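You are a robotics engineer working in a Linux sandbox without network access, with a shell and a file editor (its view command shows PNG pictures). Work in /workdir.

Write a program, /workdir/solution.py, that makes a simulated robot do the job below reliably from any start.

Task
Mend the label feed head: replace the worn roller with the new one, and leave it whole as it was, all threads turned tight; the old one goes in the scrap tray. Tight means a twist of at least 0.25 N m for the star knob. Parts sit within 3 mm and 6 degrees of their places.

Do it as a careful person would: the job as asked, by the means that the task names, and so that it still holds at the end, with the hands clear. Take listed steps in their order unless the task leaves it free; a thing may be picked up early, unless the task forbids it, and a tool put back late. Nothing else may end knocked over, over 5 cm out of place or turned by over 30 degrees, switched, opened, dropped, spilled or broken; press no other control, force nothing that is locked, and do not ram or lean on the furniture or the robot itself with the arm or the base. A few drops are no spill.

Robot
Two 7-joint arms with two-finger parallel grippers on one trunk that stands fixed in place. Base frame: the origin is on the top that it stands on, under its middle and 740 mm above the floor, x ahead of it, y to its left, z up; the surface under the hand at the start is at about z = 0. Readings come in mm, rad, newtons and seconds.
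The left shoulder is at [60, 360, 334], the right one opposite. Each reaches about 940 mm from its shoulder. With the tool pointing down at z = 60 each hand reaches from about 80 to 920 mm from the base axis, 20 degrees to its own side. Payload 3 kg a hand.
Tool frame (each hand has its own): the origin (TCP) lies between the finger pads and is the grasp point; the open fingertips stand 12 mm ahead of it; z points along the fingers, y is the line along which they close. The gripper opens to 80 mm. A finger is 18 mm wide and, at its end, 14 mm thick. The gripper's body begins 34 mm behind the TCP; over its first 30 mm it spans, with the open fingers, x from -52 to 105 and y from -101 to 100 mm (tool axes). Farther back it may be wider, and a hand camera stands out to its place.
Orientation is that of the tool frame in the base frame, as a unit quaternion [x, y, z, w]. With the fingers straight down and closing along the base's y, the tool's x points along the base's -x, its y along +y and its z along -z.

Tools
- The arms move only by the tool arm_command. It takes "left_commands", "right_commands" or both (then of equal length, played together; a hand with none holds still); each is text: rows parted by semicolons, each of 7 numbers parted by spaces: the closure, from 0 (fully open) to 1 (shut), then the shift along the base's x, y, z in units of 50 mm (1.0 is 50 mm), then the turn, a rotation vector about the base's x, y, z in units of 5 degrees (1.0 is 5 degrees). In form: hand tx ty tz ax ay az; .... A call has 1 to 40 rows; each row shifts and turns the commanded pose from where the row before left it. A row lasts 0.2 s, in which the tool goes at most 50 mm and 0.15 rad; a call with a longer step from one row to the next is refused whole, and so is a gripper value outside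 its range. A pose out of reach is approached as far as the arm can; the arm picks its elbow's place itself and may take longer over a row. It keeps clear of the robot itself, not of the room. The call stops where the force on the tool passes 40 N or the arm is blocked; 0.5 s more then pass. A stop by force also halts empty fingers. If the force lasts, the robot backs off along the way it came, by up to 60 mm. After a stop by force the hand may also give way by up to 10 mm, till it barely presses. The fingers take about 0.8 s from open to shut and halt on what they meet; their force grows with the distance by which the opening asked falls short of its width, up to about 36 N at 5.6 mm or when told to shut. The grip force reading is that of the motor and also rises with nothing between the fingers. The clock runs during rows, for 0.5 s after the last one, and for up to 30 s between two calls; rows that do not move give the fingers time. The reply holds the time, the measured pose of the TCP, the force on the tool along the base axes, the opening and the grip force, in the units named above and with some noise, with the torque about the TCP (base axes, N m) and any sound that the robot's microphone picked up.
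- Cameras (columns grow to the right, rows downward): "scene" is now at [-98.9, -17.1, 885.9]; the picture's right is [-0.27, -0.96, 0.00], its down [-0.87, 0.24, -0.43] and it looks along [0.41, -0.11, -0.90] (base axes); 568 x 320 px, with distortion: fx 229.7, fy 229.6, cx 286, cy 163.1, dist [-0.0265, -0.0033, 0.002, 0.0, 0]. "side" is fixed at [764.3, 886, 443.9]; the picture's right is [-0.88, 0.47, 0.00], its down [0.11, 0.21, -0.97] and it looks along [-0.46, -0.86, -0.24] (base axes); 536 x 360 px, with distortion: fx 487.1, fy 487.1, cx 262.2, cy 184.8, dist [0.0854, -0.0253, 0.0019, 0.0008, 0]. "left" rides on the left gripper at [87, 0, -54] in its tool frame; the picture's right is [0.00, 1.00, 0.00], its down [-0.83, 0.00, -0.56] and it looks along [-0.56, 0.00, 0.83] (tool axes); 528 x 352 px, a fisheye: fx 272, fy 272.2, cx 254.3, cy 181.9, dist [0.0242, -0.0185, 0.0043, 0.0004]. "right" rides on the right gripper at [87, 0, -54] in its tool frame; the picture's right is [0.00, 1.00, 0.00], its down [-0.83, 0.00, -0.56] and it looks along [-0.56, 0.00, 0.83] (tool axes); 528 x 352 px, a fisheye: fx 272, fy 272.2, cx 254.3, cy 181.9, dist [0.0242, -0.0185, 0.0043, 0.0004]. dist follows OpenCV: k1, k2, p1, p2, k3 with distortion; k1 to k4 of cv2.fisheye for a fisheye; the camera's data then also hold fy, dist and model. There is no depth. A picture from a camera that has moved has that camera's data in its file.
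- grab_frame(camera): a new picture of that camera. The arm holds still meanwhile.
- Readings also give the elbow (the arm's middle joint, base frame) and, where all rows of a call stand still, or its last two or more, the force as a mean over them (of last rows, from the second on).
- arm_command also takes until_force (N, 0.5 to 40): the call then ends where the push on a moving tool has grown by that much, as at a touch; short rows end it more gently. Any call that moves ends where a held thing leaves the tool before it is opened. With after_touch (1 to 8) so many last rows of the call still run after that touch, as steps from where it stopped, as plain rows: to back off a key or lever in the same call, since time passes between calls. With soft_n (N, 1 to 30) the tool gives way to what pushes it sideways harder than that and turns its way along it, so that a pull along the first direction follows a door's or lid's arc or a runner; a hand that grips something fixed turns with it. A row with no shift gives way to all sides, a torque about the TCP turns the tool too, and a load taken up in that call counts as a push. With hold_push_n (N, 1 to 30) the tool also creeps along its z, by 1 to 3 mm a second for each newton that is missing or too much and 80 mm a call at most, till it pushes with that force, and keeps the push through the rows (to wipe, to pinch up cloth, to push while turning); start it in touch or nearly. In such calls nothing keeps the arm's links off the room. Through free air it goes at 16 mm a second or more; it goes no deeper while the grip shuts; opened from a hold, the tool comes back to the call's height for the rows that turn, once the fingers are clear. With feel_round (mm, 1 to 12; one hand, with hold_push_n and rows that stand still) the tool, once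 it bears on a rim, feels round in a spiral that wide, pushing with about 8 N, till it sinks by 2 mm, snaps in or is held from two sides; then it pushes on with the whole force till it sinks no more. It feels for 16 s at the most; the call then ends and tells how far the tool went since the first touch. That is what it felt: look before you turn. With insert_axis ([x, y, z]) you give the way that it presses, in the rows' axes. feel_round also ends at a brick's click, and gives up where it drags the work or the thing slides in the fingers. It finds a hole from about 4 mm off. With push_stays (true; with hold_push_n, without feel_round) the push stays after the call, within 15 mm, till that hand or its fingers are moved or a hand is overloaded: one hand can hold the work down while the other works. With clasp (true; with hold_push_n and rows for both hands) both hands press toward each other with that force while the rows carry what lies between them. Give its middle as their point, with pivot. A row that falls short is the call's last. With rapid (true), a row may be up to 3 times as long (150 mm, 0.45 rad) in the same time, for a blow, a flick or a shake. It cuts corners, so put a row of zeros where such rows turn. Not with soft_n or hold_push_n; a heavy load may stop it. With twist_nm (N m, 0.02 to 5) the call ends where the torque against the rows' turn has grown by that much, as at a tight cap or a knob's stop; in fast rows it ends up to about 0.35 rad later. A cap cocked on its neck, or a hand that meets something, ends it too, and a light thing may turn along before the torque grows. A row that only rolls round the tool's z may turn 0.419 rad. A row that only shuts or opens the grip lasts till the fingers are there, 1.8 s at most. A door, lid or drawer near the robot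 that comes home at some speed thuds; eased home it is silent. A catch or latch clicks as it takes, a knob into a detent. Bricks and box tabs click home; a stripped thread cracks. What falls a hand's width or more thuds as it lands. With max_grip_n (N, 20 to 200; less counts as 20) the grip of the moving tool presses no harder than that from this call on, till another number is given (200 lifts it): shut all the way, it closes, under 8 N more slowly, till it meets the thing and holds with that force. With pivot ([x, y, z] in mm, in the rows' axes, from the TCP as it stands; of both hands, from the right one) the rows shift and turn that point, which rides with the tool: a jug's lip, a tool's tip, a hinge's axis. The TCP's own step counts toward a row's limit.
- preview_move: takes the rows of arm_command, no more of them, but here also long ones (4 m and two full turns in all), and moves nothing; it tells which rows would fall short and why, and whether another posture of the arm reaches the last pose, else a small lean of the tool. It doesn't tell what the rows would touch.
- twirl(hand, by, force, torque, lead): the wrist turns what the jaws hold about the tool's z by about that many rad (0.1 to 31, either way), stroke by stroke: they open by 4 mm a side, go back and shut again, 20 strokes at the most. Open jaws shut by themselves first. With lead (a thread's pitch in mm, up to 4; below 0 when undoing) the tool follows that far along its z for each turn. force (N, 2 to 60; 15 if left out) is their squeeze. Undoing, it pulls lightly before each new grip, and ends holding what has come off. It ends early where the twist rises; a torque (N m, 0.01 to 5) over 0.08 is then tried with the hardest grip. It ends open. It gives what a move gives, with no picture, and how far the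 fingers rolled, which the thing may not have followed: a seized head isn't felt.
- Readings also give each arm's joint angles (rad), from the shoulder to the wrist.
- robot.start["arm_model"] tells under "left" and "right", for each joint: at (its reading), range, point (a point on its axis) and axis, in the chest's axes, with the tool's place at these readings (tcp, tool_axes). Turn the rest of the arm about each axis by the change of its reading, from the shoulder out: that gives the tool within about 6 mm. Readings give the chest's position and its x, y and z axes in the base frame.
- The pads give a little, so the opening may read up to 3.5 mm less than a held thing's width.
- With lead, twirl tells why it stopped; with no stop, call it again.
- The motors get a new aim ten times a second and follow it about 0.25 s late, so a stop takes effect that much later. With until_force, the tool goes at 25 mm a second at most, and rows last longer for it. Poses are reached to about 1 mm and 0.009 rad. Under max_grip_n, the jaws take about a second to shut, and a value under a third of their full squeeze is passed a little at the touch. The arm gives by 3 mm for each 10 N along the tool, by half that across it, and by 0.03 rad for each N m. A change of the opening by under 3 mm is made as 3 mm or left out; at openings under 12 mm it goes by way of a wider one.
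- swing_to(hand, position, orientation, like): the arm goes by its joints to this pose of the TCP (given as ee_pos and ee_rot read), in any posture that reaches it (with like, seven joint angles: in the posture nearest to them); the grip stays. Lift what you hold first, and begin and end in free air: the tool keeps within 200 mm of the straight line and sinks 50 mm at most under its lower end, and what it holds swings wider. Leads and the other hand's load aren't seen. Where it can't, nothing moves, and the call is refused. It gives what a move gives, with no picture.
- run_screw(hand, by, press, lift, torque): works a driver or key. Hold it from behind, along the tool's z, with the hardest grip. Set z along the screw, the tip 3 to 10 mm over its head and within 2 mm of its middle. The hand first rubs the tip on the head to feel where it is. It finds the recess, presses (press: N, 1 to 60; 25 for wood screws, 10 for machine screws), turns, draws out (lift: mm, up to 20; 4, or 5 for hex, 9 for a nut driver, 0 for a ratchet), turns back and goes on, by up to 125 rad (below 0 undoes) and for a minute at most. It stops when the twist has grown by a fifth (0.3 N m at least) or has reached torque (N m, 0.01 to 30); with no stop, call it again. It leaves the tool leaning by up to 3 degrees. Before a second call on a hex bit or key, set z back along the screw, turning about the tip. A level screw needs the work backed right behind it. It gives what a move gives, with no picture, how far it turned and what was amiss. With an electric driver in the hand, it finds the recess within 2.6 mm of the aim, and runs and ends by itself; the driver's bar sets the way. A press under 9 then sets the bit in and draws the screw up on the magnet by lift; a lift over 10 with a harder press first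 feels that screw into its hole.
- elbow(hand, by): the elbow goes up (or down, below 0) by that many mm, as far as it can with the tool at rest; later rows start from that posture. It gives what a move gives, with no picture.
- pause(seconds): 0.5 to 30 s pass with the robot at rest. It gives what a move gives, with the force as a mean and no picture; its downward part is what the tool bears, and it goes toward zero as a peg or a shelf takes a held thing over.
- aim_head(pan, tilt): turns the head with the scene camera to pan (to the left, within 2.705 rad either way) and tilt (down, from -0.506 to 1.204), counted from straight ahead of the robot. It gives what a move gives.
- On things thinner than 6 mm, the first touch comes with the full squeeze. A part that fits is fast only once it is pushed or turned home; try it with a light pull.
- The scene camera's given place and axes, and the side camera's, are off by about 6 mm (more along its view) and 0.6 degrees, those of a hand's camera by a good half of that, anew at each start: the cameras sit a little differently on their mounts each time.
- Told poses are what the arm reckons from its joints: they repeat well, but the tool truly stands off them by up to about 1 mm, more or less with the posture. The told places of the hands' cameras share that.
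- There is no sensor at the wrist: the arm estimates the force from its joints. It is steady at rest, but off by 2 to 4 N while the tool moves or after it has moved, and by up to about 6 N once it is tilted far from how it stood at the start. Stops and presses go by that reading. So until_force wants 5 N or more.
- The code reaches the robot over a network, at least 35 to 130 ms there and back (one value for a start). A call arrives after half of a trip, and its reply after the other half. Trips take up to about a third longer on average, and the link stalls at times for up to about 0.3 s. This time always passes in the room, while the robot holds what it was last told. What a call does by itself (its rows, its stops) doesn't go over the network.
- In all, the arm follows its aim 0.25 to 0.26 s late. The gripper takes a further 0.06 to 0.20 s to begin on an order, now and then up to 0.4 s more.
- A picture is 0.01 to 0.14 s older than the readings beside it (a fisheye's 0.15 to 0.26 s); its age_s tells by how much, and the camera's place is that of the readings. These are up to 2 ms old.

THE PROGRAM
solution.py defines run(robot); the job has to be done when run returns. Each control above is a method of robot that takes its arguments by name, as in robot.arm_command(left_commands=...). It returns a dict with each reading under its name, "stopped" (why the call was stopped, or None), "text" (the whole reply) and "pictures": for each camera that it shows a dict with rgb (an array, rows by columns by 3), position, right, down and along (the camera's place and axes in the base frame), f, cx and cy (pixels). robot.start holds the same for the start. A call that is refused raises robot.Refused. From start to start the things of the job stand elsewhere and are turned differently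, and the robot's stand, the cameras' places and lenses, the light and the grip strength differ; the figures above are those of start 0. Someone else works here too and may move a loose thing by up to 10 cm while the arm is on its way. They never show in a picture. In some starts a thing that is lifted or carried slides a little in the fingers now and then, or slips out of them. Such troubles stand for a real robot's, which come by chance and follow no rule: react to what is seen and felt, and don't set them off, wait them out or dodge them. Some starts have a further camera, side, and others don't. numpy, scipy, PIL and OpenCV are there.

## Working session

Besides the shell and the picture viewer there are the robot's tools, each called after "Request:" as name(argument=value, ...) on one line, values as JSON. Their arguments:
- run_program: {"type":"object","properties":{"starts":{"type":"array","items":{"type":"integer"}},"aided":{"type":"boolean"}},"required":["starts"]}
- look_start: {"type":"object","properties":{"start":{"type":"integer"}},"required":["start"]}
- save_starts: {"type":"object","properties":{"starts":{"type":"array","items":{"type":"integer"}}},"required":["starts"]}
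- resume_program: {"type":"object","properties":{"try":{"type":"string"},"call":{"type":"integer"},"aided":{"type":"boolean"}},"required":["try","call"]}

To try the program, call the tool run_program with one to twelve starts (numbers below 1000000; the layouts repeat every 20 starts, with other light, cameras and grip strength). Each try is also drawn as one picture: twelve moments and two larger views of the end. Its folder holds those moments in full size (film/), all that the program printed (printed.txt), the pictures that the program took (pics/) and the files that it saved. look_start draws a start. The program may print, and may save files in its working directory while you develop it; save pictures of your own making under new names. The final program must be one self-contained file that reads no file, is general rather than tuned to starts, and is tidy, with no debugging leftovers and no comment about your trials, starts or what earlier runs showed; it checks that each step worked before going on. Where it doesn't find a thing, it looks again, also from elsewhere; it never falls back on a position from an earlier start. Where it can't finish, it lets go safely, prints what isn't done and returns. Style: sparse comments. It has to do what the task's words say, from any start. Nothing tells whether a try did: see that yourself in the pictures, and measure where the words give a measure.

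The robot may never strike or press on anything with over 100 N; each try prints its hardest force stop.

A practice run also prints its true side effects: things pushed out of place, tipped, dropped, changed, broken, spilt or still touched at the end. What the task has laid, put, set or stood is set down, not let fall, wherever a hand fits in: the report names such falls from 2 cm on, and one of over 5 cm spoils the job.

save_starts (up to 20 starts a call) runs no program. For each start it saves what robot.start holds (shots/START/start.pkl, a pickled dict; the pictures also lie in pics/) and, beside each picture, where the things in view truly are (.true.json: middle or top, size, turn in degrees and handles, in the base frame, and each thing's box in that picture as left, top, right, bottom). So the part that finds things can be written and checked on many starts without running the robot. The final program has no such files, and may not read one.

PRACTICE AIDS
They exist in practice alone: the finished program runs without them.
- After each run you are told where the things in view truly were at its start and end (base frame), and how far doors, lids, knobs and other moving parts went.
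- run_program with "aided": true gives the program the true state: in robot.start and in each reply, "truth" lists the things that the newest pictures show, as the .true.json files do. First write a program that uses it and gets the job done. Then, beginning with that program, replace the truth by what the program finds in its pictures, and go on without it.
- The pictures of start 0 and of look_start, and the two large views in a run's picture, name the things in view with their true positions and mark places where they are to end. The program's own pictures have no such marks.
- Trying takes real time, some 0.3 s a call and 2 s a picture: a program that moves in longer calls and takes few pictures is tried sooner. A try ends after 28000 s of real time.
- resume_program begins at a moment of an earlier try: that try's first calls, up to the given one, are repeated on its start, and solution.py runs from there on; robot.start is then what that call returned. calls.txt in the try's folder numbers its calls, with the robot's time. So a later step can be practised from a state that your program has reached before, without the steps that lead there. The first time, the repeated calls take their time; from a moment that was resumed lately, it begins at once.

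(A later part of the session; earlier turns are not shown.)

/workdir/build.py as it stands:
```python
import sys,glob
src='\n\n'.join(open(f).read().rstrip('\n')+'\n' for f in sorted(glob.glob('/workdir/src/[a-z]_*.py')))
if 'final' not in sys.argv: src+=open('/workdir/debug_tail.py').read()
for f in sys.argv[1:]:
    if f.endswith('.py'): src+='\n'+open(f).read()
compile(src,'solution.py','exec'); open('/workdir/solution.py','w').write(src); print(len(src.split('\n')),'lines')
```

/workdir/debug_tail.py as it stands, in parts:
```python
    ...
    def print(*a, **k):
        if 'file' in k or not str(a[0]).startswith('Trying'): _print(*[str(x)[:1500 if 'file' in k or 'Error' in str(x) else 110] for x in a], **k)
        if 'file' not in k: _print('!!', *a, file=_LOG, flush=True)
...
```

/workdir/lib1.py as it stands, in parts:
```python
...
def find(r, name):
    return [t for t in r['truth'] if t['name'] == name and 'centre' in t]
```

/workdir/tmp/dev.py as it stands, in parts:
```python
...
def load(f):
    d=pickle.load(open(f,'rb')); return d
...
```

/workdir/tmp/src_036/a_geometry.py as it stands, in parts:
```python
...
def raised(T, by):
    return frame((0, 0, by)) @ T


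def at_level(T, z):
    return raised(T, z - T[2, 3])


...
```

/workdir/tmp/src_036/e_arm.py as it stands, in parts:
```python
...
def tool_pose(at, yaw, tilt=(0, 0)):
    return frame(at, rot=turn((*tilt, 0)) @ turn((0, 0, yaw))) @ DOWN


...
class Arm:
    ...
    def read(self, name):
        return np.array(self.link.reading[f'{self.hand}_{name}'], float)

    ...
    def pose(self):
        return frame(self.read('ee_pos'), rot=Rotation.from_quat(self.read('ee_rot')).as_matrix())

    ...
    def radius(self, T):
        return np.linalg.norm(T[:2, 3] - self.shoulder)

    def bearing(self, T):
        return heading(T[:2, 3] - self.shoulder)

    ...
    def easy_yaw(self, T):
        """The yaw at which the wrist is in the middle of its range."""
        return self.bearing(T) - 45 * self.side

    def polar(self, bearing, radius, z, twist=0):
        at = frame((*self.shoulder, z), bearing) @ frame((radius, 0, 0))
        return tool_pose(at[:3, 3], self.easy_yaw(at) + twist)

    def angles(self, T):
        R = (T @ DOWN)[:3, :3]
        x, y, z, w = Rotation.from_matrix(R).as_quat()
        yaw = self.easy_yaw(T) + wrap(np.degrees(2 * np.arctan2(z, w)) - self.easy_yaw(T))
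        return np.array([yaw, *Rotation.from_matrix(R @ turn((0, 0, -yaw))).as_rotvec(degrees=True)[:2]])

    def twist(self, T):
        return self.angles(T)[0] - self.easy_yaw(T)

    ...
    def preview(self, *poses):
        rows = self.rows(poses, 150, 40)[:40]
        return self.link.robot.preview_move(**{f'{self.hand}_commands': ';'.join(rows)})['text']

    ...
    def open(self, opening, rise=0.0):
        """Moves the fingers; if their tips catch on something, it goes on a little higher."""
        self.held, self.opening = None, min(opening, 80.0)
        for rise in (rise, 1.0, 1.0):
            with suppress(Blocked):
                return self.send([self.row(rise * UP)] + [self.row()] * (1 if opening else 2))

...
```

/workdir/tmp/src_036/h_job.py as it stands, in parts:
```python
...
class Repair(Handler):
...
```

```bash
cd /workdir && cat debug_tail.py; sed -n 186,232p runs/036_start840/calls.txt | awk '{print $1,$2,$4}' | grep -v preview | tr '\n' ';'; cat tmp/mkresume.py
```

```text
# ---- debug hooks (dev build only)
import pickle as _pk, time as _tm, traceback as _tb
np.set_printoptions(precision=1, suppress=True, linewidth=200)
_LOG = open('log.txt', 'w'); _N = [0]; _CALLS = [0]; _STATE = {}
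def _log(*a):
    print(*a, file=_LOG, flush=True)
def _fmt(T):
    return 'None' if T is None else f'{T[:3,3]} y{heading(T[:3,0]):.1f} l{lean(T):.1f}'
def _t():
    return _STATE['job'].link.reading.get('time_s')
_call = Link.call
def call(self, control, **kw):
    r = _call(self, control, **kw)
    ex = [l for l in r['text'].split('\n') if 'stops so far' not in l and not l.startswith(('left_', 'right_', 'chest', 'head pan', 'time_s')) and 'joints allow' not in l and 'stops so far' not in l and l.strip()]
    h = kw.get('hand') or ('right' if 'right_commands' in kw else 'left')
    n = len(kw.get(h + '_commands', '').split(';'))
    _log(f"      t={r['time_s']} {control[:5]} {h[0]} n={n} {({k: v for k, v in kw.items() if 'commands' not in k and k not in ('hand', 'like', 'position', 'orientation')}) or ''} p={r[h+'_ee_pos']} w={r[h+'_gripper_width']} F={r[h+'_wrist_force']} Mz={r[h+'_moment'][2]}", [e.replace('the force on the tool ','').replace('(left hand)','').replace('(right hand)','').split(';')[0][:90] for e in ex] or '')
    return r
Link.call = call
_pic = Link.picture
def picture(self, camera):
    r = self.robot.grab_frame(camera=camera); p = r['pictures'][camera]; _N[0] += 1
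    arm = {a.hand: a for a in _STATE['job'].arms}.get(camera)
    _STATE['truth'] = r.get('truth') or []
    _pk.dump(dict(pic=p, hand=camera, truth=r.get('truth'), read={k: v for k, v in self.reading.items() if k != 'pictures'},
                  mount=arm and arm.mount, held=arm and arm.held and arm.held.name, hold=arm and arm.hold,
                  poses={q.name: q.pose for q in _STATE['job'].parts}, head=_STATE['job'].head), open(f'v{_N[0]:03d}.pkl', 'wb'))
    return p
Link.picture = picture
def _true(part):
    key = {'first': 'star knob', 'second': 'star knob'}.get(part.name.split()[0], part.name)
    ts = [t for t in _STATE.get('truth', []) if key in t['name'] and 'centre' in t]
    if part.pose is None or not ts: return ''
    c = apply(part.pose, part.middle); t = min(ts, key=lambda t: np.linalg.norm(c - t['centre']))
    return f"| true {t['centre']} y{t['yaw']} l{t['tilt']} err {c - t['centre']}"
def _wrap(cls, name, after=None):
    f = getattr(cls, name)
    def g(self, *a, **k):
        tag = ' '.join(str(getattr(x, 'name', getattr(x, 'hand', ''))) for x in a)
        if not after: _log(f'  > {name} {tag} t={_t()}')
        r = f(self, *a, **k)
        if after: _log(f'    {name} {tag} v{_N[0]:03d}', after(self, r, *a))
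        return r
    setattr(cls, name, g)
for _n in ('survey', 'take_off', 'scrap', 'put_back', 'screw_on', 'inspect', 'pick', 'set_down', 'lay_aside', 'pull_off', 'put_on', 'search', 'withdraw', 'hand_over'):
    _wrap(Repair, _n)
_wrap(Arm, 'measure_hold', lambda s, r: f"{r} hold {_fmt(DOWN @ s.hold @ frame(s.held.grip * UP))} at {_fmt(s.held.pose)} {_true(s.held)}")
_wrap(Repair, 'sight', lambda s, r, arm, part: f'{r} {_fmt(part.pose)} {_true(part)}')
_locate = locate
def locate(views, part, place, c):
    r = _locate(views, part, place, c); old = part.pose; part.pose = r if r is not None else frame(place); t = _true(part); part.pose = old
    _log(f'    locate {part.name} v{_N[0]:03d} near {place} -> {_fmt(r)} {t}'); return r
_wrap(Repair, 'stance', lambda s, r, *a: _fmt(r))
_calibrate = calibrate
def calibrate(*a):
    r = _calibrate(*a); _log(f'    calibrate q={r[0]:.2f} {_fmt(r[1])} mount {r[2][:3,3]}'); return r
_wrap(Repair, 'travel', lambda s, r, arm, *a: f'-> {r[0][:3,3]} yaw {arm.angles(r[0])} twist {arm.twist(r[0]):.0f}')
_preview = Arm.preview
def preview(self, *poses):
    t = _preview(self, *poses)
    if 'fall short' in t: _log('    preview fails', ' '.join(str(p[:3, 3].round()) for p in poses), self.angles(poses[-1]).round(), t[t.find('(row'):].replace('no clear posture reaches the last pose from here', 'NCP').replace('another posture of the arm reaches the last pose', 'OTHER')[:130])
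    return t
Arm.preview = preview
_fit = fit
def fit(*a, **k):
    v, q = _fit(*a, **k); _STATE.setdefault('q', []).append(round(float(q), 2)); return v, q
_l0 = _log
def _log(*a):
    q = _STATE.pop('q', None)
    _l0(*a, *(['q', q if len(q) < 8 else (q[0], max(q), len(q))] if q else []))
_init = Repair.__init__
def init(self, robot):
    _STATE['job'] = self; _init(self, robot)
Repair.__init__ = init
_run, _print = run, print
def run(robot):
    global print
    def print(*a, **k):
        if 'file' in k or not str(a[0]).startswith('Trying'): _print(*[str(x)[:1500 if 'file' in k or 'Error' in str(x) else 110] for x in a], **k)
        if 'file' not in k: _print('!!', *a, file=_LOG, flush=True)
    t0 = _tm.time()
    try: _run(robot)
    except Exception: print(_tb.format_exc()[-1500:])
    print('robot time', _t(), 'real', round(_tm.time() - t0), 'pictures', _N[0])
186 369.3 arm_command;187 371.0 arm_command;188 372.1 pause;189 373.2 arm_command;190 374.7 arm_command;191 374.8 grab_frame;192 376.1 arm_command;229 390.4 arm_command;import sys,pickle,numpy as np
run,n,first,lost=sys.argv[1],int(sys.argv[2]),int(sys.argv[3]),sys.argv[4]
d=pickle.load(open(f'/workdir/runs/{run}/v{n:03d}.pkl','rb'))
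L=lambda a:None if a is None else np.round(a,5).tolist()
open('/workdir/tmp/resume.py','w').write(f'''
# ---- practice harness: goes on from a saved state
_survey_state = dict(head={L(d['head'])}, poses={ {k:L(v) for k,v in d['poses'].items()} }, mount={L(d['mount'])}, hand={d['hand']!r})
def _survey(self):
    S = _survey_state
    self.head = np.array(S['head']); self.arm = min(self.arms, key=lambda arm: abs(arm.radius(self.head) - 522))
    arm = self.arms[S['hand'] == 'right']; arm.mount, arm.calibrated = np.array(S['mount']), True
    for a in self.arms:
        a.opening = float(a.read('gripper_width'))
        if abs(a.bearing(a.pose) - 90 * a.side) < 3: a.parked = True
    self.bridge.facing = frame(yaw=0 if abs(self.arm.twist(self.head @ DOWN)) < 90 else 180)
    for part, x, z, top in ((self.knobs[0], -POST, KNOB_SEAT, STUD_TOP), (self.knobs[1], POST, KNOB_SEAT, STUD_TOP),
                            (self.bridge, 0, BRIDGE_SEAT, STUD_TOP), (self.collar, SHAFT, ROLLER_TOP, SHAFT_TOP),
                            (self.worn, SHAFT, ROLLER_SEAT, SHAFT_TOP), (self.new, SHAFT, ROLLER_SEAT, SHAFT_TOP)):
        part.seat, part.pin_top = self.head @ frame((x, 0, z)), top
    for p in self.parts:
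        p.pose = None if S['poses'][p.name] is None else np.array(S['poses'][p.name])
        p.seated = p.seat is not None and p.pose is not None and np.allclose(p.pose[:3, 3], p.seat[:3, 3], atol=0.5)
        if p.name == {lost!r}: p.lose()
    self.bench = Bench(self.overview(), self.head)
_steps = Repair.steps
Repair.steps = lambda self: [('resume', lambda: _survey(self))] + _steps(self)[{first}:]
''')
```

```bash
cd /workdir && python build.py
```

```text
1735 lines
```

Request:
run_program(starts=[840,1019,949,807,818], aided=true)

```text
start 840: the program ran to its end; ended at 833 s after 418 calls; force stops 1, the hardest at 40 N; side effects: none; picture: runs/037_start840/film.png
truly, at the start (base frame, mm): drive roller middle [255.0, -80.0, 63.0], turned -90.0 degrees; new roller middle [256.0, 91.0, 28.0], turned 152.0 degrees; blue bridge middle [255.0, -100.0, 102.0], turned -90.0 degrees; star knob middle [255.0, -22.0, 117.0], turned -90.0 degrees; star knob middle [255.0, -178.0, 117.0], turned -90.0 degrees; worn roller middle [255.0, -117.0, 57.0], turned -90.0 degrees; scrap tray top [300.0, -370.0, 4.0], turned -90.0 degrees; leaflet middle [558.0, -56.0, 133.0], turned -99.0 degrees; parts rest middle [370.0, 170.0, 8.0], turned -90.0 degrees; scrap tray middle [300.0, -370.0, 19.0], turned -90.0 degrees
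truly, at the end (base frame, mm): drive roller middle [255.0, -80.0, 63.0], turned -90.0 degrees; new roller middle [255.0, -116.0, 57.0], turned 143.0 degrees; brass collar middle [255.0, -117.0, 91.0], turned -178.0 degrees; blue bridge middle [255.0, -100.0, 102.0], turned -90.0 degrees; star knob middle [255.0, -22.0, 117.0], turned 117.0 degrees; star knob middle [255.0, -178.0, 117.0], turned 113.0 degrees; worn roller middle [277.0, -349.0, 32.0], turned -100.0 degrees; scrap tray top [300.0, -370.0, 4.0], turned -90.0 degrees
The feed head is mended.
robot time 833.3 real 1083 pictures 46

start 1019: the program ran to its end; ended at 747 s after 395 calls; force stops 0; side effects: none; picture: runs/037_start1019/film.png
truly, at the start (base frame, mm): drive roller middle [255.0, 120.0, 63.0], turned -90.0 degrees; new roller middle [342.0, 176.0, 28.0], turned -137.0 degrees; brass collar middle [255.0, 83.0, 91.0], turned -90.0 degrees; blue bridge middle [255.0, 100.0, 102.0], turned -90.0 degrees; star knob middle [255.0, 178.0, 117.0], turned -90.0 degrees; star knob middle [255.0, 22.0, 117.0], turned -90.0 degrees; worn roller middle [255.0, 83.0, 57.0], turned -90.0 degrees; scrap tray top [300.0, -170.0, 4.0], turned -90.0 degrees; leaflet middle [580.0, 14.0, 133.0], turned -99.0 degrees; parts rest middle [370.0, 370.0, 8.0], turned -90.0 degrees
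truly, at the end (base frame, mm): drive roller middle [255.0, 120.0, 63.0], turned -90.0 degrees; new roller middle [255.0, 83.0, 57.0], turned 174.0 degrees; brass collar middle [255.0, 84.0, 91.0], turned -94.0 degrees; blue bridge middle [255.0, 100.0, 102.0], turned -90.0 degrees; star knob middle [255.0, 178.0, 117.0], turned 118.0 degrees; star knob middle [255.0, 22.0, 117.0], turned 110.0 degrees; worn roller middle [319.0, -169.0, 32.0], turned -141.0 degrees; scrap tray top [300.0, -170.0, 4.0], turned -90.0 degrees
The feed head is mended.
robot time 747.4 real 974 pictures 41

start 949: the program ran to its end; ended at 967 s after 490 calls; force stops 0; side effects: none; picture: runs/037_start949/film.png
truly, at the start (base frame, mm): drive roller middle [255.0, 120.0, 63.0], turned -90.0 degrees; new roller middle [405.0, 200.0, 28.0], turned 91.0 degrees; blue bridge middle [255.0, 100.0, 102.0], turned -90.0 degrees; star knob middle [255.0, 178.0, 117.0], turned -90.0 degrees; star knob middle [255.0, 22.0, 117.0], turned -90.0 degrees; worn roller middle [255.0, 83.0, 57.0], turned -90.0 degrees; scrap tray top [300.0, -170.0, 4.0], turned -90.0 degrees; leaflet middle [561.0, 98.0, 133.0], turned -93.0 degrees; parts rest middle [370.0, 370.0, 8.0], turned -90.0 degrees
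truly, at the end (base frame, mm): drive roller middle [255.0, 120.0, 63.0], turned -90.0 degrees; new roller middle [255.0, 83.0, 57.0], turned -16.0 degrees; blue bridge middle [255.0, 100.0, 102.0], turned -90.0 degrees; star knob middle [255.0, 178.0, 117.0], turned 115.0 degrees; star knob middle [255.0, 22.0, 117.0], turned 112.0 degrees; worn roller middle [325.0, -169.0, 32.0], turned -148.0 degrees; scrap tray top [300.0, -170.0, 4.0], turned -90.0 degrees
The feed head is mended.
robot time 966.7 real 1257 pictures 63

start 807: the program ran to its end; ended at 901 s after 557 calls; force stops 1, the hardest at 44 N; side effects: none; picture: runs/037_start807/film.png
truly, at the start (base frame, mm): drive roller middle [305.0, 70.0, 63.0], turned -90.0 degrees; new roller middle [213.0, 274.0, 28.0], turned 16.0 degrees; blue bridge middle [305.0, 50.0, 102.0], turned -90.0 degrees; star knob middle [305.0, 128.0, 117.0], turned -90.0 degrees; star knob middle [305.0, -28.0, 117.0], turned -90.0 degrees; worn roller middle [305.0, 33.0, 57.0], turned -90.0 degrees; scrap tray top [350.0, -220.0, 4.0], turned -90.0 degrees; leaflet middle [552.0, -77.0, 133.0], turned -92.0 degrees; parts rest middle [420.0, 320.0, 8.0], turned -90.0 degrees
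truly, at the end (base frame, mm): drive roller middle [305.0, 70.0, 63.0], turned -90.0 degrees; new roller middle [305.0, 33.0, 57.0], turned 6.0 degrees; blue bridge middle [305.0, 50.0, 102.0], turned -90.0 degrees; star knob middle [305.0, 128.0, 117.0], turned 116.0 degrees; star knob middle [305.0, -28.0, 117.0], turned 107.0 degrees; worn roller middle [351.0, -220.0, 32.0], turned 156.0 degrees; scrap tray top [350.0, -220.0, 4.0], turned -90.0 degrees
The feed head is mended.
robot time 900.5 real 1237 pictures 56

start 818: the program ran to its end; ended at 842 s after 443 calls; force stops 0; side effects: none; picture: runs/037_start818/film.png
truly, at the start (base frame, mm): drive roller middle [255.0, 120.0, 63.0], turned -90.0 degrees; new roller middle [56.0, 233.0, 28.0], turned -44.0 degrees; blue bridge middle [255.0, 100.0, 102.0], turned -90.0 degrees; star knob middle [255.0, 178.0, 117.0], turned -90.0 degrees; star knob middle [255.0, 22.0, 117.0], turned -90.0 degrees; worn roller middle [255.0, 83.0, 57.0], turned -90.0 degrees; scrap tray top [300.0, -170.0, 4.0], turned -90.0 degrees; leaflet middle [593.0, 89.0, 133.0], turned -89.0 degrees; parts rest middle [370.0, 370.0, 8.0], turned -90.0 degrees; scrap tray middle [300.0, -170.0, 19.0], turned -90.0 degrees
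truly, at the end (base frame, mm): drive roller middle [255.0, 120.0, 63.0], turned -90.0 degrees; new roller middle [255.0, 83.0, 57.0], turned -4.0 degrees; blue bridge middle [255.0, 100.0, 102.0], turned -90.0 degrees; star knob middle [255.0, 178.0, 117.0], turned 118.0 degrees; star knob middle [255.0, 22.0, 117.0], turned 108.0 degrees; worn roller middle [320.0, -171.0, 32.0], turned -140.0 degrees; scrap tray top [300.0, -170.0, 4.0], turned -90.0 degrees
The feed head is mended.
robot time 842.1 real 1088 pictures 48
```

```bash
cd /workdir && cp tmp/solution_036.py solution.py; for s in 840 1019 949 807 818; do echo == $s; grep -c "preview fails" runs/037_start$s/log.txt; grep -n '!!' runs/037_start$s/log.txt | cut -c1-110 | head -20; done
```

```text
== 840
11
249:!! Trying again: the fingers met something on their way to the collar.
450:!! The feed head is mended.
457:!! robot time 833.3 real 1083 pictures 46
== 1019
0
425:!! The feed head is mended.
432:!! robot time 747.4 real 974 pictures 41
== 949
0
226:!! Trying again: the new roller slipped out of the fingers.
355:!! Trying again: the first star knob slipped out of the fingers.
524:!! The feed head is mended.
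531:!! robot time 966.7 real 1257 pictures 63
== 807
72
201:!! Trying again: the worn roller slipped out of the fingers.
357:!! Trying again: the collar slipped out of the fingers.
576:!! Trying again: the second star knob is not tight yet.
597:!! The feed head is mended.
604:!! robot time 900.5 real 1237 pictures 56
== 818
15
384:!! Trying again: the first star knob is not tight yet.
477:!! The feed head is mended.
484:!! robot time 842.1 real 1088 pictures 48
```

```bash
cd /workdir && sed -n 222,262p runs/037_start840/log.txt | cut -c1-230; echo; sed -n 568,580p runs/037_start807/log.txt | cut -c1-260; echo; sed -n 378,386p runs/037_start818/log.txt | cut -c1-260; grep -n "its limit" runs/037_start807/log.txt | cut -c1-200
```

```text
      t=393.8 arm_c l n=19  p=[254.0, 93.9, 83.7] w=65.1 F=[0.2, -1.4, -1.5] Mz=-0.06 
    travel left  v023 -> [254.3  94.7  84. ] yaw [-100.    0.    0.] twist -1
    sight left new roller v024 True [255.7  91.    0. ] y-0.0 l0.0 | true [256.0, 91.0, 28.0] y152.0 l0 err [-0.3 -0.   0. ] q [1.0]
      t=395.5 arm_c l n=3 {'until_force': 10} p=[255.9, 91.0, 79.2] w=65.1 F=[1.2, -1.9, -1.6] Mz=0.01 
      t=398.1 arm_c l n=10 {'until_force': 10} p=[255.9, 91.3, 50.1] w=65.1 F=[0.9, -2.8, -2.1] Mz=0.0 
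      t=399.7 arm_c l n=3  p=[255.8, 91.3, 50.1] w=38.8 F=[0.9, -2.9, -2.2] Mz=-0.06 
      t=401.4 arm_c l n=5  p=[255.7, 91.3, 84.0] w=38.8 F=[-0.1, -1.3, -1.9] Mz=-0.02 
    measure_hold  v025 None hold [ 0.2 -0.   0.2] y100.2 l0.2 at [255.4  91.   34.2] y0.1 l0.3 | true [256.0, 91.0, 62.0] y152.0 l0 err [-0.4  0.   0.2] q [1.0]
      t=407.7 arm_c l n=22  p=[255.7, -116.5, 168.8] w=38.8 F=[-0.8, -2.3, -3.9] Mz=-0.03 
    travel left  v025 -> [ 255.3 -115.9  168.8] yaw [-109.9   -0.1   -0.2] twist 3
    measure_hold  v026 None hold [ 0.3 -0.   0.2] y100.2 l0.2 at [ 255.8 -116.6  119. ] y-9.6 l0.4 | true [256.0, -117.0, 147.0] y143.0 l0 err [-0.3  0.3  0. ] q [0.98]
      t=409.4 arm_c l n=4  p=[255.6, -115.7, 158.3] w=38.8 F=[0.8, -1.6, -3.3] Mz=-0.03 
      t=418.1 arm_c l n=40 {'until_force': 8} p=[255.5, -116.2, 78.9] w=38.8 F=[0.5, -2.3, -0.3] Mz=0.0 
      t=419.4 arm_c l n=3 {'until_force': 8} p=[255.5, -116.2, 78.9] w=38.8 F=[0.7, -2.1, 0.4] Mz=-0.01 ['stopped in row 3 : changed by as much as was asked']
      t=420.5 pause l n=1 {'seconds': 0.5} p=[255.5, -116.2, 78.9] w=38.8 F=[0.8, -2.0, 0.2] Mz=0.0 
      t=421.7 arm_c l n=2  p=[255.5, -116.2, 78.9] w=53.9 F=[0.6, -2.3, 0.0] Mz=0.0 
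      t=423.6 arm_c l n=6  p=[255.4, -116.6, 132.8] w=53.9 F=[0.6, -2.1, -1.0] Mz=-0.06 
  > put_back collar t=423.6
  > put_on collar t=423.6
  > pick left collar t=423.6
      t=424.8 arm_c l n=2  p=[255.4, -116.6, 132.7] w=47.9 F=[0.6, -2.0, -1.0] Mz=-0.06 
      t=431.3 arm_c l n=14  p=[320.1, 178.6, 40.4] w=47.9 F=[0.1, -3.4, -1.3] Mz=-0.07 
    travel left  v026 -> [320.  178.5  40. ] yaw [-84.7   0.    0. ] twist -5
    sight left collar v027 True [319.9 178.2  -0. ] y-74.7 l0.0 | true [320.0, 178.0, 6.0] y-72.0 l0 err [-0.1  0.2 -0. ] q [0.99]
      t=432.8 arm_c l n=3 {'until_force': 10} p=[319.9, 178.7, 35.1] w=47.9 F=[-0.9, -3.1, 0.1] Mz=-0.01 
      t=434.9 arm_c l n=8 {'until_force': 10} p=[320.0, 177.9, 17.0] w=47.9 F=[-1.0, -1.9, -1.2] Mz=-0.04 ['stopped in row 7 : changed by as much as was asked']
      t=436.1 arm_c l n=3  p=[320.1, 178.2, 46.7] w=47.9 F=[0.6, -2.8, -2.9] Mz=-0.06 
!! Trying again: the fingers met something on their way to the collar.
  > put_back collar t=436.1
  > put_on collar t=436.1
  > search collar t=436.1
      t=442.3 arm_c l n=21  p=[319.8, 177.8, 259.6] w=47.9 F=[-0.8, -2.3, -0.5] Mz=-0.07 
    travel left  v027 -> [319.9 178.2 260. ] yaw [-170.    0.    0.] twist -90
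      t=449.9 arm_c l n=32  p=[319.9, 177.8, 136.3] w=47.9 F=[0.3, -1.6, -0.3] Mz=0.02 
    travel left  v028 -> [319.5 178.7 136. ] yaw [30.1  0.   0. ] twist 110
      t=454.5 arm_c l n=18  p=[320.0, 179.3, 136.1] w=47.9 F=[-0.5, -1.5, -1.3] Mz=0.0 
    travel left  v029 -> [319.5 178.7 136. ] yaw [-79.9   0.    0. ] twist 0
      t=459.2 arm_c l n=18  p=[319.9, 179.3, 136.1] w=47.9 F=[-0.5, -2.4, -1.4] Mz=0.04 
    travel left  v030 -> [319.5 178.7 136. ] yaw [-189.9    0.     0. ] twist -110
    locate collar v031 near [319.8 178.8   6. ] -> [319.8 178.8   0.2] y0.4 l0.0 | true [320.0, 178.0, 6.0] y-72.0 l0 err [-0.2  0.8  0.2] q (1.0, 1.0, 10)
  > pick left collar t=459.2

      t=833.5 pause l n=1 {'seconds': 0.5} p=[60.0, 849.6, 419.6] w=79.9 F=[-1.1, -0.8, -0.9] Mz=-0.03 
    measure_hold  v053 None hold [ 0.4 -0.   0.3] y-60.1 l0.3 at [304.2 -27.3 106.4] y118.9 l0.2 | true [305.0, -28.0, 117.0] y119.0 l0 err [-0.8  0.7  0.7] q [0.78]
      t=834.8 arm_c r n=2  p=[304.6, -27.5, 125.5] w=49.3 F=[-1.6, -1.7, 2.2] Mz=-0.1 
      t=836.2 arm_c r n=4  p=[304.8, -27.5, 125.3] w=49.3 F=[-3.6, -1.2, 2.7] Mz=-0.04 
      t=837.7 arm_c r n=3  p=[304.6, -27.5, 125.2] w=31.3 F=[-3.5, -0.2, 1.9] Mz=-0.3 
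      t=847.7 twirl r n=1 {'by': 3, 'force': 30, 'lead': 1.25, 'torque': 0.6} p=[304.6, -27.6, 125.5] w=31.3 F=[-1.2, -2.3, 0.5] Mz=-0.17 ['stopped: passed its limit at 44 N (the readings are from after the stop)', 'fingers rolled: 0.0', 'strokes: 1']
      t=849.3 arm_c r n=2  p=[304.6, -27.6, 125.4] w=49.3 F=[-1.8, -2.6, 0.5] Mz=-0.12 
      t=850.9 arm_c r n=5  p=[305.3, -27.5, 156.4] w=49.3 F=[-2.8, -1.5, 0.5] Mz=-0.1 
!! Trying again: the second star knob is not tight yet.
  > screw_on second star knob t=850.9
      t=851.8 arm_c r n=2  p=[305.3, -27.5, 156.3] w=49.3 F=[-3.0, -1.5, 0.5] Mz=-0.1 
      t=856.1 arm_c r n=18  p=[304.7, -27.5, 157.0] w=49.3 F=[-3.0, -0.8, 1.3] Mz=-0.11 
    travel right  v053 -> [305.  -28.  156.6] yaw [218.6   0.    0. ] twist 120

      t=624.4 arm_c r n=2  p=[254.8, 177.8, 125.8] w=49.1 F=[0.2, 0.4, -1.0] Mz=0.15 
      t=625.4 arm_c r n=2  p=[254.8, 177.8, 125.8] w=49.1 F=[0.2, 0.4, -1.0] Mz=0.14 
      t=627.0 arm_c r n=3  p=[254.8, 177.8, 125.8] w=31.2 F=[0.5, 0.4, -1.0] Mz=0.11 
      t=643.7 twirl r n=1 {'by': 3, 'force': 30, 'lead': 1.25, 'torque': 0.6} p=[255.1, 178.1, 124.8] w=48.4 F=[0.6, 1.4, -0.2] Mz=0.21 ['fingers rolled: 3.002', 'strokes: 3']
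      t=644.7 arm_c r n=2  p=[255.1, 178.1, 124.8] w=48.4 F=[0.5, 1.4, -0.2] Mz=0.21 
      t=646.3 arm_c r n=5  p=[255.0, 177.6, 156.8] w=48.4 F=[0.1, 1.5, 0.3] Mz=0.15 
!! Trying again: the first star knob is not tight yet.
  > screw_on first star knob t=646.3
      t=647.3 arm_c r n=2  p=[255.0, 177.6, 156.7] w=48.4 F=[0.1, 1.5, 0.3] Mz=0.16 
573:      t=847.7 twirl r n=1 {'by': 3, 'force': 30, 'lead': 1.25, 'torque': 0.6} p=[304.6, -27.6, 125.5] w=31.3 F=[-1.2, -2.3, 0.5] Mz=-0.17 ['stopped: passed its limit at 44 N (the readings are from
```

```bash
cd /workdir && grep -n "its limit" runs/037_start840/log.txt | cut -c1-220; grep "preview fails" runs/037_start807/log.txt | cut -c1-260 | awk 'NR%12==1'; echo; grep "preview fails" runs/037_start840/log.txt | cut -c1-260 | awk 'NR%4==1'; for s in 840 949 1019; do echo == $s; awk '{print $1,$2,$4}' runs/036_start$s/calls.txt | awk '/preview/{n++; next} {if(n>9 && !d){print "first at", $1-n, n; d=1}; n=0}'; done; sed -n 170,192p runs/036_start840/calls.txt | tr '\n' ';'; echo; sed -n 229,232p runs/036_start840/calls.txt | tr '\n' ';';  sed -n 303,330p runs/036_start840/calls.txt | tr '\n' ';'
```

```text
320:      t=553.0 arm_c l n=10 {'until_force': 8} p=[255.1, -22.1, 132.5] w=31.1 F=[2.8, -6.8, -11.6] Mz=-0.04 ['stopped in row 6 : passed its limit at 40 N (the readings are from after the stop)']
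    preview fails [ 349. -220.  155.] [279.  25. 155.] [208. 271. 155.] [208. 271.  84.] [208. 271.  50.] [140.   0.   0.] (row 5: the arm would meet the other arm; short by 13.0 mm and 0.052 rad; OTHER)
    preview fails [ 349. -220.  130.] [144. -13. 130.] [208. 271. 130.] [208. 271.  84.] [208. 271.  50.] [150.   0.   0.] (row 5: the arm would meet the other arm; short by 18.0 mm and 0.07 rad; OTHER)
    preview fails [ 349. -220.  130.] [144. -13. 130.] [208. 271. 130.] [208. 271.  84.] [208. 271.  50.] [160.   0.   0.] (row 5: the arm would meet the other arm; short by 18.0 mm and 0.07 rad; OTHER)
    preview fails [ 349. -220.  130.] [221.   9. 130.] [208. 271. 130.] [208. 271.  84.] [208. 271.  50.] [140.   0.   0.] (row 5: the arm would meet the other arm; short by 33.0 mm and 0.122 rad; OTHER)
    preview fails [ 349. -220.  130.] [221.   9. 130.] [208. 271. 130.] [208. 271.  84.] [208. 271.  50.] [150.   0.   0.] (row 5: the arm would meet the other arm; short by 33.0 mm and 0.14 rad; OTHER)
    preview fails [ 349. -220.  130.] [221.   9. 130.] [208. 271. 130.] [208. 271.  84.] [208. 271.  50.] [160.   0.   0.] (row 5: the arm would meet the other arm; short by 14.0 mm and 0.07 rad; OTHER)

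    preview fails [ 276. -349.  155.] [ 265. -127.  155.] [254.  95. 155.] [254.  95.  84.] [254.  95.  50.] [-100.    0.    0.] (row 6: the arm would meet the robot's body; short by 44.0 mm and 0.0 rad; OTHER)
    preview fails [ 276. -349.   98.] [ 126. -134.  155.] [254.  95. 155.] [254.  95.  84.] [254.  95.  50.] [-100.    0.    0.] (row 2: the arm would meet the other arm; short by 81.0 mm and 0.052 rad; OTHER)
    preview fails [ 276. -349.   98.] [ 126. -134.  180.] [254.  95. 180.] [254.  95.  84.] [254.  95.  50.] [-100.    0.    0.] (row 2: the arm would meet the other arm; short by 87.0 mm and 0.052 rad; OTHER)
== 840
first at 193 36
== 949
first at 360 60
== 1019
first at 281 12
170 337.6 s grab_frame;171 339.0 s arm_command;172 339.5 s preview_move;173 343.4 s arm_command;174 347.2 s arm_command;175 349.4 s arm_command;176 354.8 s arm_command;177 354.9 s grab_frame;178 355.9 s preview_move;179 356.6 s preview_move;180 357.1 s preview_move;181 357.9 s preview_move;182 358.9 s preview_move;183 366.6 s arm_command;184 366.7 s grab_frame;185 367.0 s grab_frame;186 369.3 s arm_command;187 371.0 s arm_command;188 372.1 s pause;189 373.2 s arm_command;190 374.7 s arm_command;191 374.8 s grab_frame;192 376.1 s arm_command;
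229 390.4 s arm_command;230 391.8 s preview_move;231 392.1 s preview_move;232 392.5 s preview_move;303 428.7 s arm_command;304 428.8 s grab_frame;305 430.2 s arm_command;306 432.9 s arm_command;307 434.4 s arm_command;308 436.0 s arm_command;309 436.2 s grab_frame;310 436.9 s grab_frame;311 440.0 s preview_move;312 442.6 s arm_command;313 442.8 s grab_frame;314 445.0 s arm_command;315 446.7 s arm_command;316 447.8 s pause;317 448.9 s arm_command;318 450.3 s arm_command;319 450.4 s grab_frame;320 451.6 s arm_command;321 451.9 s preview_move;322 456.2 s arm_command;323 456.3 s grab_frame;324 457.6 s arm_command;325 460.3 s arm_command;326 461.9 s arm_command;327 463.5 s arm_command;328 463.6 s grab_frame;329 464.4 s preview_move;330 465.1 s preview_move;
```

```bash
cd /workdir && cat > tmp/probe2.py <<'EOF'
def run(robot):
    job = Repair(robot)
    for a in job.arms:
        print(a.hand, a.pose[:3, 3].round(), a.angles(a.pose).round(), 'twist', round(a.twist(a.pose)), 'r', round(a.radius(a.pose)), 'j', a.read('joint angles').round(2), 'elbow', a.read('elbow').round())
    a = next(a for a in job.arms if abs(a.bearing(a.pose) - 90 * a.side) > 5)
    a.opening = float(a.read('gripper_width'))
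    def pv(tag, *poses):
        t = a.preview(*poses); print(tag, t[t.find('(row'):][:170] if 'fall short' in t else 'ok')
    pv('up 60', raised(a.pose, 60)); pv('up to 420', at_level(a.pose, 420))
    b = a.bearing(a.pose)
    pv('park', at_level(a.pose, 200), a.polar(np.clip(a.side * b, -20, 60) * a.side, 430, 420))
    for y in (-100, 0, 100, 200):
        g = tool_pose((255, y * a.side, 155), 0); g = tool_pose(g[:3, 3], a.easy_yaw(g))
        pv(f'to y {y}', at_level(a.pose, 155), g)
EOF
python build.py final tmp/probe2.py
```

```text
1664 lines
```

Request:
resume_program(try="036_start840", call=388)

```text
start 840: the program ran to its end; ended at 491 s after 7 calls; force stops 0; side effects: pinch roller is still touched; picture: runs/038_start840/film.png
truly, at the start (base frame, mm): drive roller middle [255.0, -80.0, 63.0], turned -90.0 degrees; new roller middle [256.0, 91.0, 28.0], turned 152.0 degrees; blue bridge middle [255.0, -100.0, 102.0], turned -90.0 degrees; star knob middle [255.0, -22.0, 117.0], turned -90.0 degrees; star knob middle [255.0, -178.0, 117.0], turned -90.0 degrees; worn roller middle [255.0, -117.0, 57.0], turned -90.0 degrees; scrap tray top [300.0, -370.0, 4.0], turned -90.0 degrees; leaflet middle [558.0, -56.0, 133.0], turned -99.0 degrees; parts rest middle [370.0, 170.0, 8.0], turned -90.0 degrees; scrap tray middle [300.0, -370.0, 19.0], turned -90.0 degrees
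truly, at the end (base frame, mm): drive roller middle [255.0, -80.0, 63.0], turned -90.0 degrees; new roller middle [320.0, 180.0, 62.0], turned 167.0 degrees; blue bridge middle [460.0, 320.0, 4.0], turned -30.0 degrees; star knob middle [398.0, -61.0, 12.0], turned -120.0 degrees; star knob middle [400.0, 39.0, 12.0], turned -135.0 degrees; worn roller middle [276.0, -348.0, 32.0], turned -101.0 degrees; scrap tray top [300.0, -370.0, 4.0], turned -90.0 degrees; parts rest middle [370.0, 170.0, 8.0], turned -90.0 degrees; leaflet middle [558.0, -56.0, 133.0], turned -99.0 degrees
left [320. 180.  84.] [-75.   0.   0.] twist 5 r 316 j [ 1.24  0.39 -0.8   2.48 -2.5  -0.47  1.73] elbow [172. 214. 604.]
right [  61. -850.  420.] [-45.  -0.   0.] twist 0 r 490 j [-1.5  -0.22 -0.06  2.09 -0.02  1.27 -0.78] elbow [  55. -370.  660.]
up 60 ok
up to 420 (row 1: joint 6, 7 at its end (1 is at the shoulder); short by 52.0 mm and 0.017 rad; another posture of the arm reaches the last pose)
park (row 1: joint 6, 7 at its end (1 is at the shoulder); short by 57.0 mm and 0.0 rad; another posture of the arm reaches the last pose)
to y -100 (row 1: joint 6, 7 at its end (1 is at the shoulder); short by 13.0 mm and 0.0 rad; another posture of the arm reaches the last pose)
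to y 0 (row 1: joint 6, 7 at its end (1 is at the shoulder); short by 13.0 mm and 0.0 rad; another posture of the arm reaches the last pose)
to y 100 (row 1: joint 6, 7 at its end (1 is at the shoulder); short by 13.0 mm and 0.0 rad; another posture of the arm reaches the last pose)
to y 200 (row 1: joint 6, 7 at its end (1 is at the shoulder); short by 13.0 mm and 0.0 rad; another posture of the arm reaches the last pose)
```

Request:
resume_program(try="036_start1019", call=280)

```text
start 1019: the program ran to its end; ended at 496 s after 7 calls; force stops 0; side effects: bearing bridge is still touched; picture: runs/039_start1019/film.png
truly, at the start (base frame, mm): drive roller middle [255.0, 120.0, 63.0], turned -90.0 degrees; new roller middle [342.0, 176.0, 28.0], turned -137.0 degrees; brass collar middle [255.0, 83.0, 91.0], turned -90.0 degrees; blue bridge middle [255.0, 100.0, 102.0], turned -90.0 degrees; star knob middle [255.0, 178.0, 117.0], turned -90.0 degrees; star knob middle [255.0, 22.0, 117.0], turned -90.0 degrees; worn roller middle [255.0, 83.0, 57.0], turned -90.0 degrees; scrap tray top [300.0, -170.0, 4.0], turned -90.0 degrees; leaflet middle [580.0, 14.0, 133.0], turned -99.0 degrees; parts rest middle [370.0, 370.0, 8.0], turned -90.0 degrees
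truly, at the end (base frame, mm): drive roller middle [255.0, 120.0, 63.0], turned -90.0 degrees; new roller middle [255.0, 84.0, 57.0], turned 164.0 degrees; brass collar middle [255.0, 84.0, 91.0], turned -102.0 degrees; blue bridge middle [439.0, -340.0, 24.0], turned -150.0 degrees; star knob middle [400.0, 100.0, 12.0], turned 45.0 degrees; star knob middle [400.0, -20.0, 12.0], turned 60.0 degrees; worn roller middle [319.0, -169.0, 32.0], turned -141.0 degrees; scrap tray top [300.0, -170.0, 4.0], turned -90.0 degrees; scrap tray middle [300.0, -170.0, 19.0], turned -90.0 degrees; narrow label roll middle [620.0, -470.0, 25.0], turned -90.0 degrees; leaflet middle [580.0, 14.0, 133.0], turned -99.0 degrees
left [ 60. 850. 420.] [45. -0.  0.] twist 0 r 490 j [-1.49 -0.22 -0.08  2.09 -0.02  1.28 -0.77] elbow [ 55. 371. 660.]
right [ 439. -340.   36.] [30.  0. -0.] twist -18 r 380 j [-0.53  0.67  0.77  2.28  2.18 -0.55 -2.66] elbow [ 298. -433.  545.]
up 60 ok
up to 420 (row 1: joint 5, 6 at its end (1 is at the shoulder); short by 53.0 mm and 0.0 rad; another posture of the arm reaches the last pose)
park (row 1: joint 5, 6 at its end (1 is at the shoulder); short by 6.0 mm and 0.0 rad; another posture of the arm reaches the last pose)
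to y -100 (row 1: joint 5, 6 at its end (1 is at the shoulder); short by 41.0 mm and 0.017 rad; another posture of the arm reaches the last pose)
to y 0 (row 1: joint 5, 6 at its end (1 is at the shoulder); short by 41.0 mm and 0.017 rad; another posture of the arm reaches the last pose)
to y 100 (row 1: joint 5, 6 at its end (1 is at the shoulder); short by 41.0 mm and 0.017 rad; another posture of the arm reaches the last pose)
to y 200 (row 1: joint 5, 6 at its end (1 is at the shoulder); short by 41.0 mm and 0.017 rad; another posture of the arm reaches the last pose)
```

```bash
cd /workdir && cp tmp/solution_036.py solution.py; ls runs | tail -3
```

```text
038_start840
039_start1019
fake719
```

```bash
cd /workdir && cat > tmp/scanj.py <<'EOF'
import glob,pickle,numpy as np,sys
np.set_printoptions(precision=2,suppress=True,linewidth=200)
rows=[]
for r in sorted(glob.glob('runs/03[2-7]_start*')+glob.glob('runs/02[5-9]_start*')+glob.glob('runs/030_start*')):
    prev={}
    for f in sorted(glob.glob(r+'/v*.pkl')):
        d=pickle.load(open(f,'rb'))['read']
        for h,sy in (('left',360),('right',-360)):
            j=np.array(d[h+'_joint angles']); p=np.array(d[h+'_ee_pos']); rad=np.hypot(p[0]-60,p[1]-sy)
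            fl=j[5]<0 or abs(j[4])>1.7
            if fl and not prev.get(h): print(r[5:],f[-8:-4],h,p.round(),'r',round(rad),j)
            prev[h]=fl
            q=np.array(d[h+'_ee_rot'])
            if np.hypot(q[2],q[3])<0.02: rows.append((rad,p[2],*j))
rows=np.array(rows); np.save('tmp/joints.npy',rows)
for z0,z1 in ((0,60),(60,120),(120,200),(200,300)):
    print(z0,z1,[(r0,round(float(np.median(rows[m,7])),2),round(float(rows[m,7].min()),2),int(m.sum())) for r0 in range(220,460,40) for m in [(rows[:,0]>=r0)&(rows[:,0]<r0+40)&(rows[:,1]>=z0)&(rows[:,1]<z1)] if m.any()])
d=pickle.load(open('shots/0/start.pkl','rb')); print(d['arm_model']['left']['range'])
EOF
python tmp/scanj.py; diff <(sed -n '/def slack/,/def likely/p' tmp/src_031/e_arm.py) <(sed -n '/def slack/,/def likely/p' src/e_arm.py); sed -n '/def routes/,/def travel/p' tmp/src_031/f_room.py; cat tmp/fk.py
```

```text
025_start200 v028 left [301. 179.  39.] r 301 [ 0.58  0.18 -0.05  2.97 -0.42 -0.01 -0.46]
025_start214 v035 left [430. 187.  40.] r 409 [ 0.65  0.31 -0.13  2.64 -2.54  0.61 -0.1 ]
025_start218 v024 right [ 50. 231.  84.] r 591 [ 1.76  0.55 -0.3   2.29 -0.68 -0.27  0.68]
026_start223 v016 left [ 466. -110.   62.] r 622 [ 1.46  0.71 -0.6   2.17 -0.33 -0.04  1.11]
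026_start223 v057 left [302. 120.  61.] r 341 [ 2.28  0.5  -1.19  2.82  2.55  0.52 -2.19]
026_start231 v043 left [410.  65. 277.] r 458 [-0.37 -0.81  1.19  2.83 -0.58 -0.01 -0.04]
026_start231 v044 right [415. -80. 274.] r 452 [-0.41 -0.8   1.15  2.84 -0.73 -0.06  0.04]
026_start238 v024 right [ 55. 231.  83.] r 591 [ 1.26  0.55  0.38  2.33  0.42 -0.24 -0.65]
027_start241 v043 left [  84. -216.   49.] r 577 [ 0.98  0.63  0.5   2.14 -1.83  0.43  2.  ]
027_start243 v053 right [ 516. -481.   84.] r 472 [ 1.68 -0.77 -2.31  2.69 -0.48 -0.45 -0.8 ]
027_start244 v047 right [ 419. -281.   79.] r 368 [ 0.69  0.12 -0.45  2.75  1.77  0.42 -2.51]
027_start248 v028 right [ 399. -379.   61.] r 340 [ 1.27  0.4  -0.89  2.83 -2.01  0.73  0.1 ]
027_start248 v037 right [ 400. -321.   45.] r 342 [ 1.49 -1.38 -1.84  2.73 -1.74  1.29 -1.19]
027_start255 v052 left [175. -79.  69.] r 454 [-1.07 -0.38  2.45  2.52  1.92  0.49 -2.29]
027_start258 v046 right [ 339. -388.   58.] r 280 [ 1.58  0.7  -1.43  2.98  1.91  0.96 -1.04]
027_start258 v072 right [ 52. 230.  84.] r 590 [ 1.16  0.56  0.48  2.33  0.41 -0.22 -0.76]
027_start258 v085 right [414. -65. 274.] r 461 [-0.41 -0.83  1.26  2.84 -0.35 -0.04 -0.23]
027_start258 v092 right [ 504. -313.   50.] r 446 [ 0.71  0.39 -0.48  2.51 -2.06  0.49 -0.22]
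027_start258 v124 right [ 540. -260.   58.] r 490 [-0.7   0.64  0.92  2.55 -2.48  1.09 -0.6 ]
027_start258 v129 right [ 545. -271.   50.] r 493 [ 0.25  0.41 -0.05  2.39 -2.71  0.45 -0.19]
028_start258 v009 right [ 440. -301.   59.] r 384 [-1.23  0.58  1.1   2.71 -2.42  0.53  2.06]
033_start719 v042 right [ 471. -278.   62.] r 419 [-1.85 -0.45  2.25  2.64 -2.8   0.54  0.33]
033_start719 v056 left [491. 224.  51.] r 452 [ 0.49  0.34 -0.14  2.52 -2.69  0.51 -0.1 ]
033_start719 v072 right [ 428. -295.  154.] r 373 [-0.96  0.44  0.87  2.3  -2.86 -0.57  0.89]
034_start18 v032 right [ 50. 230.  84.] r 590 [ 1.48  0.54  0.22  2.31  0.57 -0.26 -0.53]
034_start59 v025 right [409. -84.  68.] r 445 [ 0.54  0.3   0.2   2.69  0.39 -0.12 -3.6 ]
034_start71 v019 left [249.  19.  86.] r 390 [ 0.2   0.2   0.91  2.84  0.51 -0.06 -1.14]
034_start71 v021 left [413.  84. 274.] r 448 [-0.39 -0.84  1.21  2.89 -0.39 -0.08 -0.2 ]
034_start76 v039 left [625. 379.  90.] r 565 [-1.26  0.93  1.07  2.28 -2.62  0.54  1.84]
034_start89 v019 right [414. -85. 273.] r 449 [-0.4  -0.83  1.22  2.89 -0.39 -0.08 -0.22]
034_start89 v059 right [414. -85. 274.] r 448 [-0.4  -0.83  1.21  2.89 -0.41 -0.08 -0.2 ]
035_start18 v032 right [ 50. 230.  84.] r 590 [ 1.5   0.53  0.19  2.32  0.54 -0.26 -0.48]
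035_start19 v039 right [ 602. -318.   89.] r 544 [ 2.03 -0.99 -2.09  2.52  0.15 -0.48 -1.3 ]
035_start19 v060 right [ 441. -401.   61.] r 383 [-0.43  0.24  0.22  2.61 -2.41  0.21  1.59]
035_start58 v046 right [ 52. 231.  85.] r 591 [ 1.25  0.55  0.39  2.33  0.39 -0.24 -0.61]
035_start58 v061 right [ 542. -283.   68.] r 488 [-1.09  0.76  1.01  2.44 -2.81  0.47 -1.05]
035_start59 v028 right [ 477. -418.   80.] r 421 [-0.06  0.23 -0.15  2.53 -2.34  0.16 -0.5 ]
035_start62 v077 left [240. 103.  61.] r 314 [-0.77  0.81  0.92  2.78 -2.    0.1   0.17]
035_start62 v085 left [280. 102.  89.] r 339 [ 0.76  0.02 -0.05  2.9   2.17  0.7  -2.9 ]
035_start65 v045 right [499.  31.  68.] r 588 [ 0.94  0.57 -0.24  2.33 -0.2  -0.28  0.35]
035_start65 v095 left [320.  81.  59.] r 382 [ 1.85  0.35 -0.87  2.68  2.49  0.41 -2.4 ]
035_start84 v012 right [441. -55.  61.] r 487 [-0.75  1.02  1.08  2.44 -2.74  0.5  -1.45]
035_start84 v057 right [ 355. -392.   60.] r 296 [ 0.65  0.21 -0.32  2.92 -1.81  0.92 -0.02]
037_start818 v024 right [ 54. 230.  84.] r 590 [ 1.42  0.53  0.03  2.31 -0.57 -0.24  0.29]
037_start840 v019 left [320. 179.  41.] r 316 [ 0.48  0.18  0.07  2.94 -0.2  -0.   -0.91]
037_start949 v034 right [ 662. -318.   88.] r 603 [-1.12  1.12  0.99  2.   -2.47  0.14  1.25]
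0 60 [(260, 0.23, 0.02, 4), (300, 0.09, -0.01, 41), (340, 0.13, 0.04, 159), (380, 0.19, 0.12, 99), (420, 0.27, 0.18, 160)]
60 120 [(260, 0.39, 0.11, 20), (300, 0.22, 0.17, 74), (340, 0.23, 0.19, 45), (380, 0.3, 0.25, 37), (420, 0.35, 0.27, 30)]
120 200 [(260, 0.61, 0.42, 23), (300, 0.44, 0.37, 142), (340, 0.46, 0.38, 81), (380, 0.52, 0.4, 131), (420, 0.53, 0.43, 285)]
200 300 [(300, 0.96, 0.8, 21), (340, 0.89, 0.86, 46), (380, 0.86, 0.69, 34), (420, 0.85, 0.7, 63)]
[[-2.86234, 2.86234], [-1.72788, 1.72788], [-2.86234, 2.86234], [0.10472, 3.03687], [-2.86234, 2.86234], [-0.57596, 3.12414], [-3.64774, 2.07694]]
    def routes(self, arm, goal):
        """Ways to the goal, the low and straight ones first."""
        start = arm.pose
        line = goal[:3, 3] - start[:3, 3]
        angles = (arm.angles(start) + arm.angles(goal)) / 2
        low = max(start[2, 3], goal[2, 3])
        for z in [low] + [z for z in (130, 155, 180, 205, 260, 340, 400) if z > low + 8]:
            for aside in (0, 60, -60, 140, -140):
                at = start[:3, 3] + line / 2 + aside * unit(np.cross(UP, line))
                middle = at_level(tool_pose(at, angles[0], angles[1:]), z)
                yield [at_level(start, z), middle, at_level(goal, z), goal]
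                if z > goal[2, 3] + 20:
                    yield [at_level(start, z), middle, goal]
                if z > start[2, 3] + 20:
                    yield [raised(start, 10), middle, at_level(goal, z), goal]

    def route(self, arm, goal, *onward):
        """A clear way that the arm can go to the goal, and on from there."""
        points, boxes = self.obstacles(arm), arm.boxes()
        ends = [(T[:3, 3], gap(points, T, boxes) - 2) for T in (arm.pose, goal)]
        slack = min(0, arm.slack(arm.pose) - 5, arm.slack(goal) - 5)

        def clear(T, room):
            room = min(room, *(least + 0.01 * room * np.linalg.norm(T[:3, 3] - end) for end, least in ends))
            return arm.slack(T) > slack and gap(points, T, boxes) >= room

        ways = (way for room in (15, 4) for way in self.routes(arm, goal)
                if all(clear(T, room) for T in arm.path(way, 20, 15)))
        for way in islice(ways, 8):
            verdict = arm.preview(*way, *onward)
            if 'fall short' not in verdict:
                return way
            if 'no clear posture' in verdict:
                break
        return None

    def travel(self, arm, choices):
import pickle,sys,glob,numpy as np
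sys.path.insert(0,'/workdir')
from solution import *
np.set_printoptions(precision=0,suppress=True,linewidth=200)
def fk(model,q):
    T=np.eye(4); out=[]
    for p,a,d in zip(model['point'],model['axis'],np.array(q)-model['at']):
        out.append(apply(T,p)+(0,0,334)); T=T@frame(p,rot=Rotation.from_rotvec(np.array(a)*d).as_matrix())@frame(-np.array(p))
    return out,apply(T,model['tcp'])+(0,0,334)
if __name__=='__main__':
    M=pickle.load(open('shots/19/start.pkl','rb'))['arm_model']
    for n in (45,64):
        r=pickle.load(open(f'runs/033_start719/v{n:03d}.pkl','rb'))['read']
        P,tcp=fk(M['right'],r['right_joint angles']); print('elbow',P[3],'j56',P[4],'j7',P[6],'tcp',tcp,r['right_ee_pos'])
```

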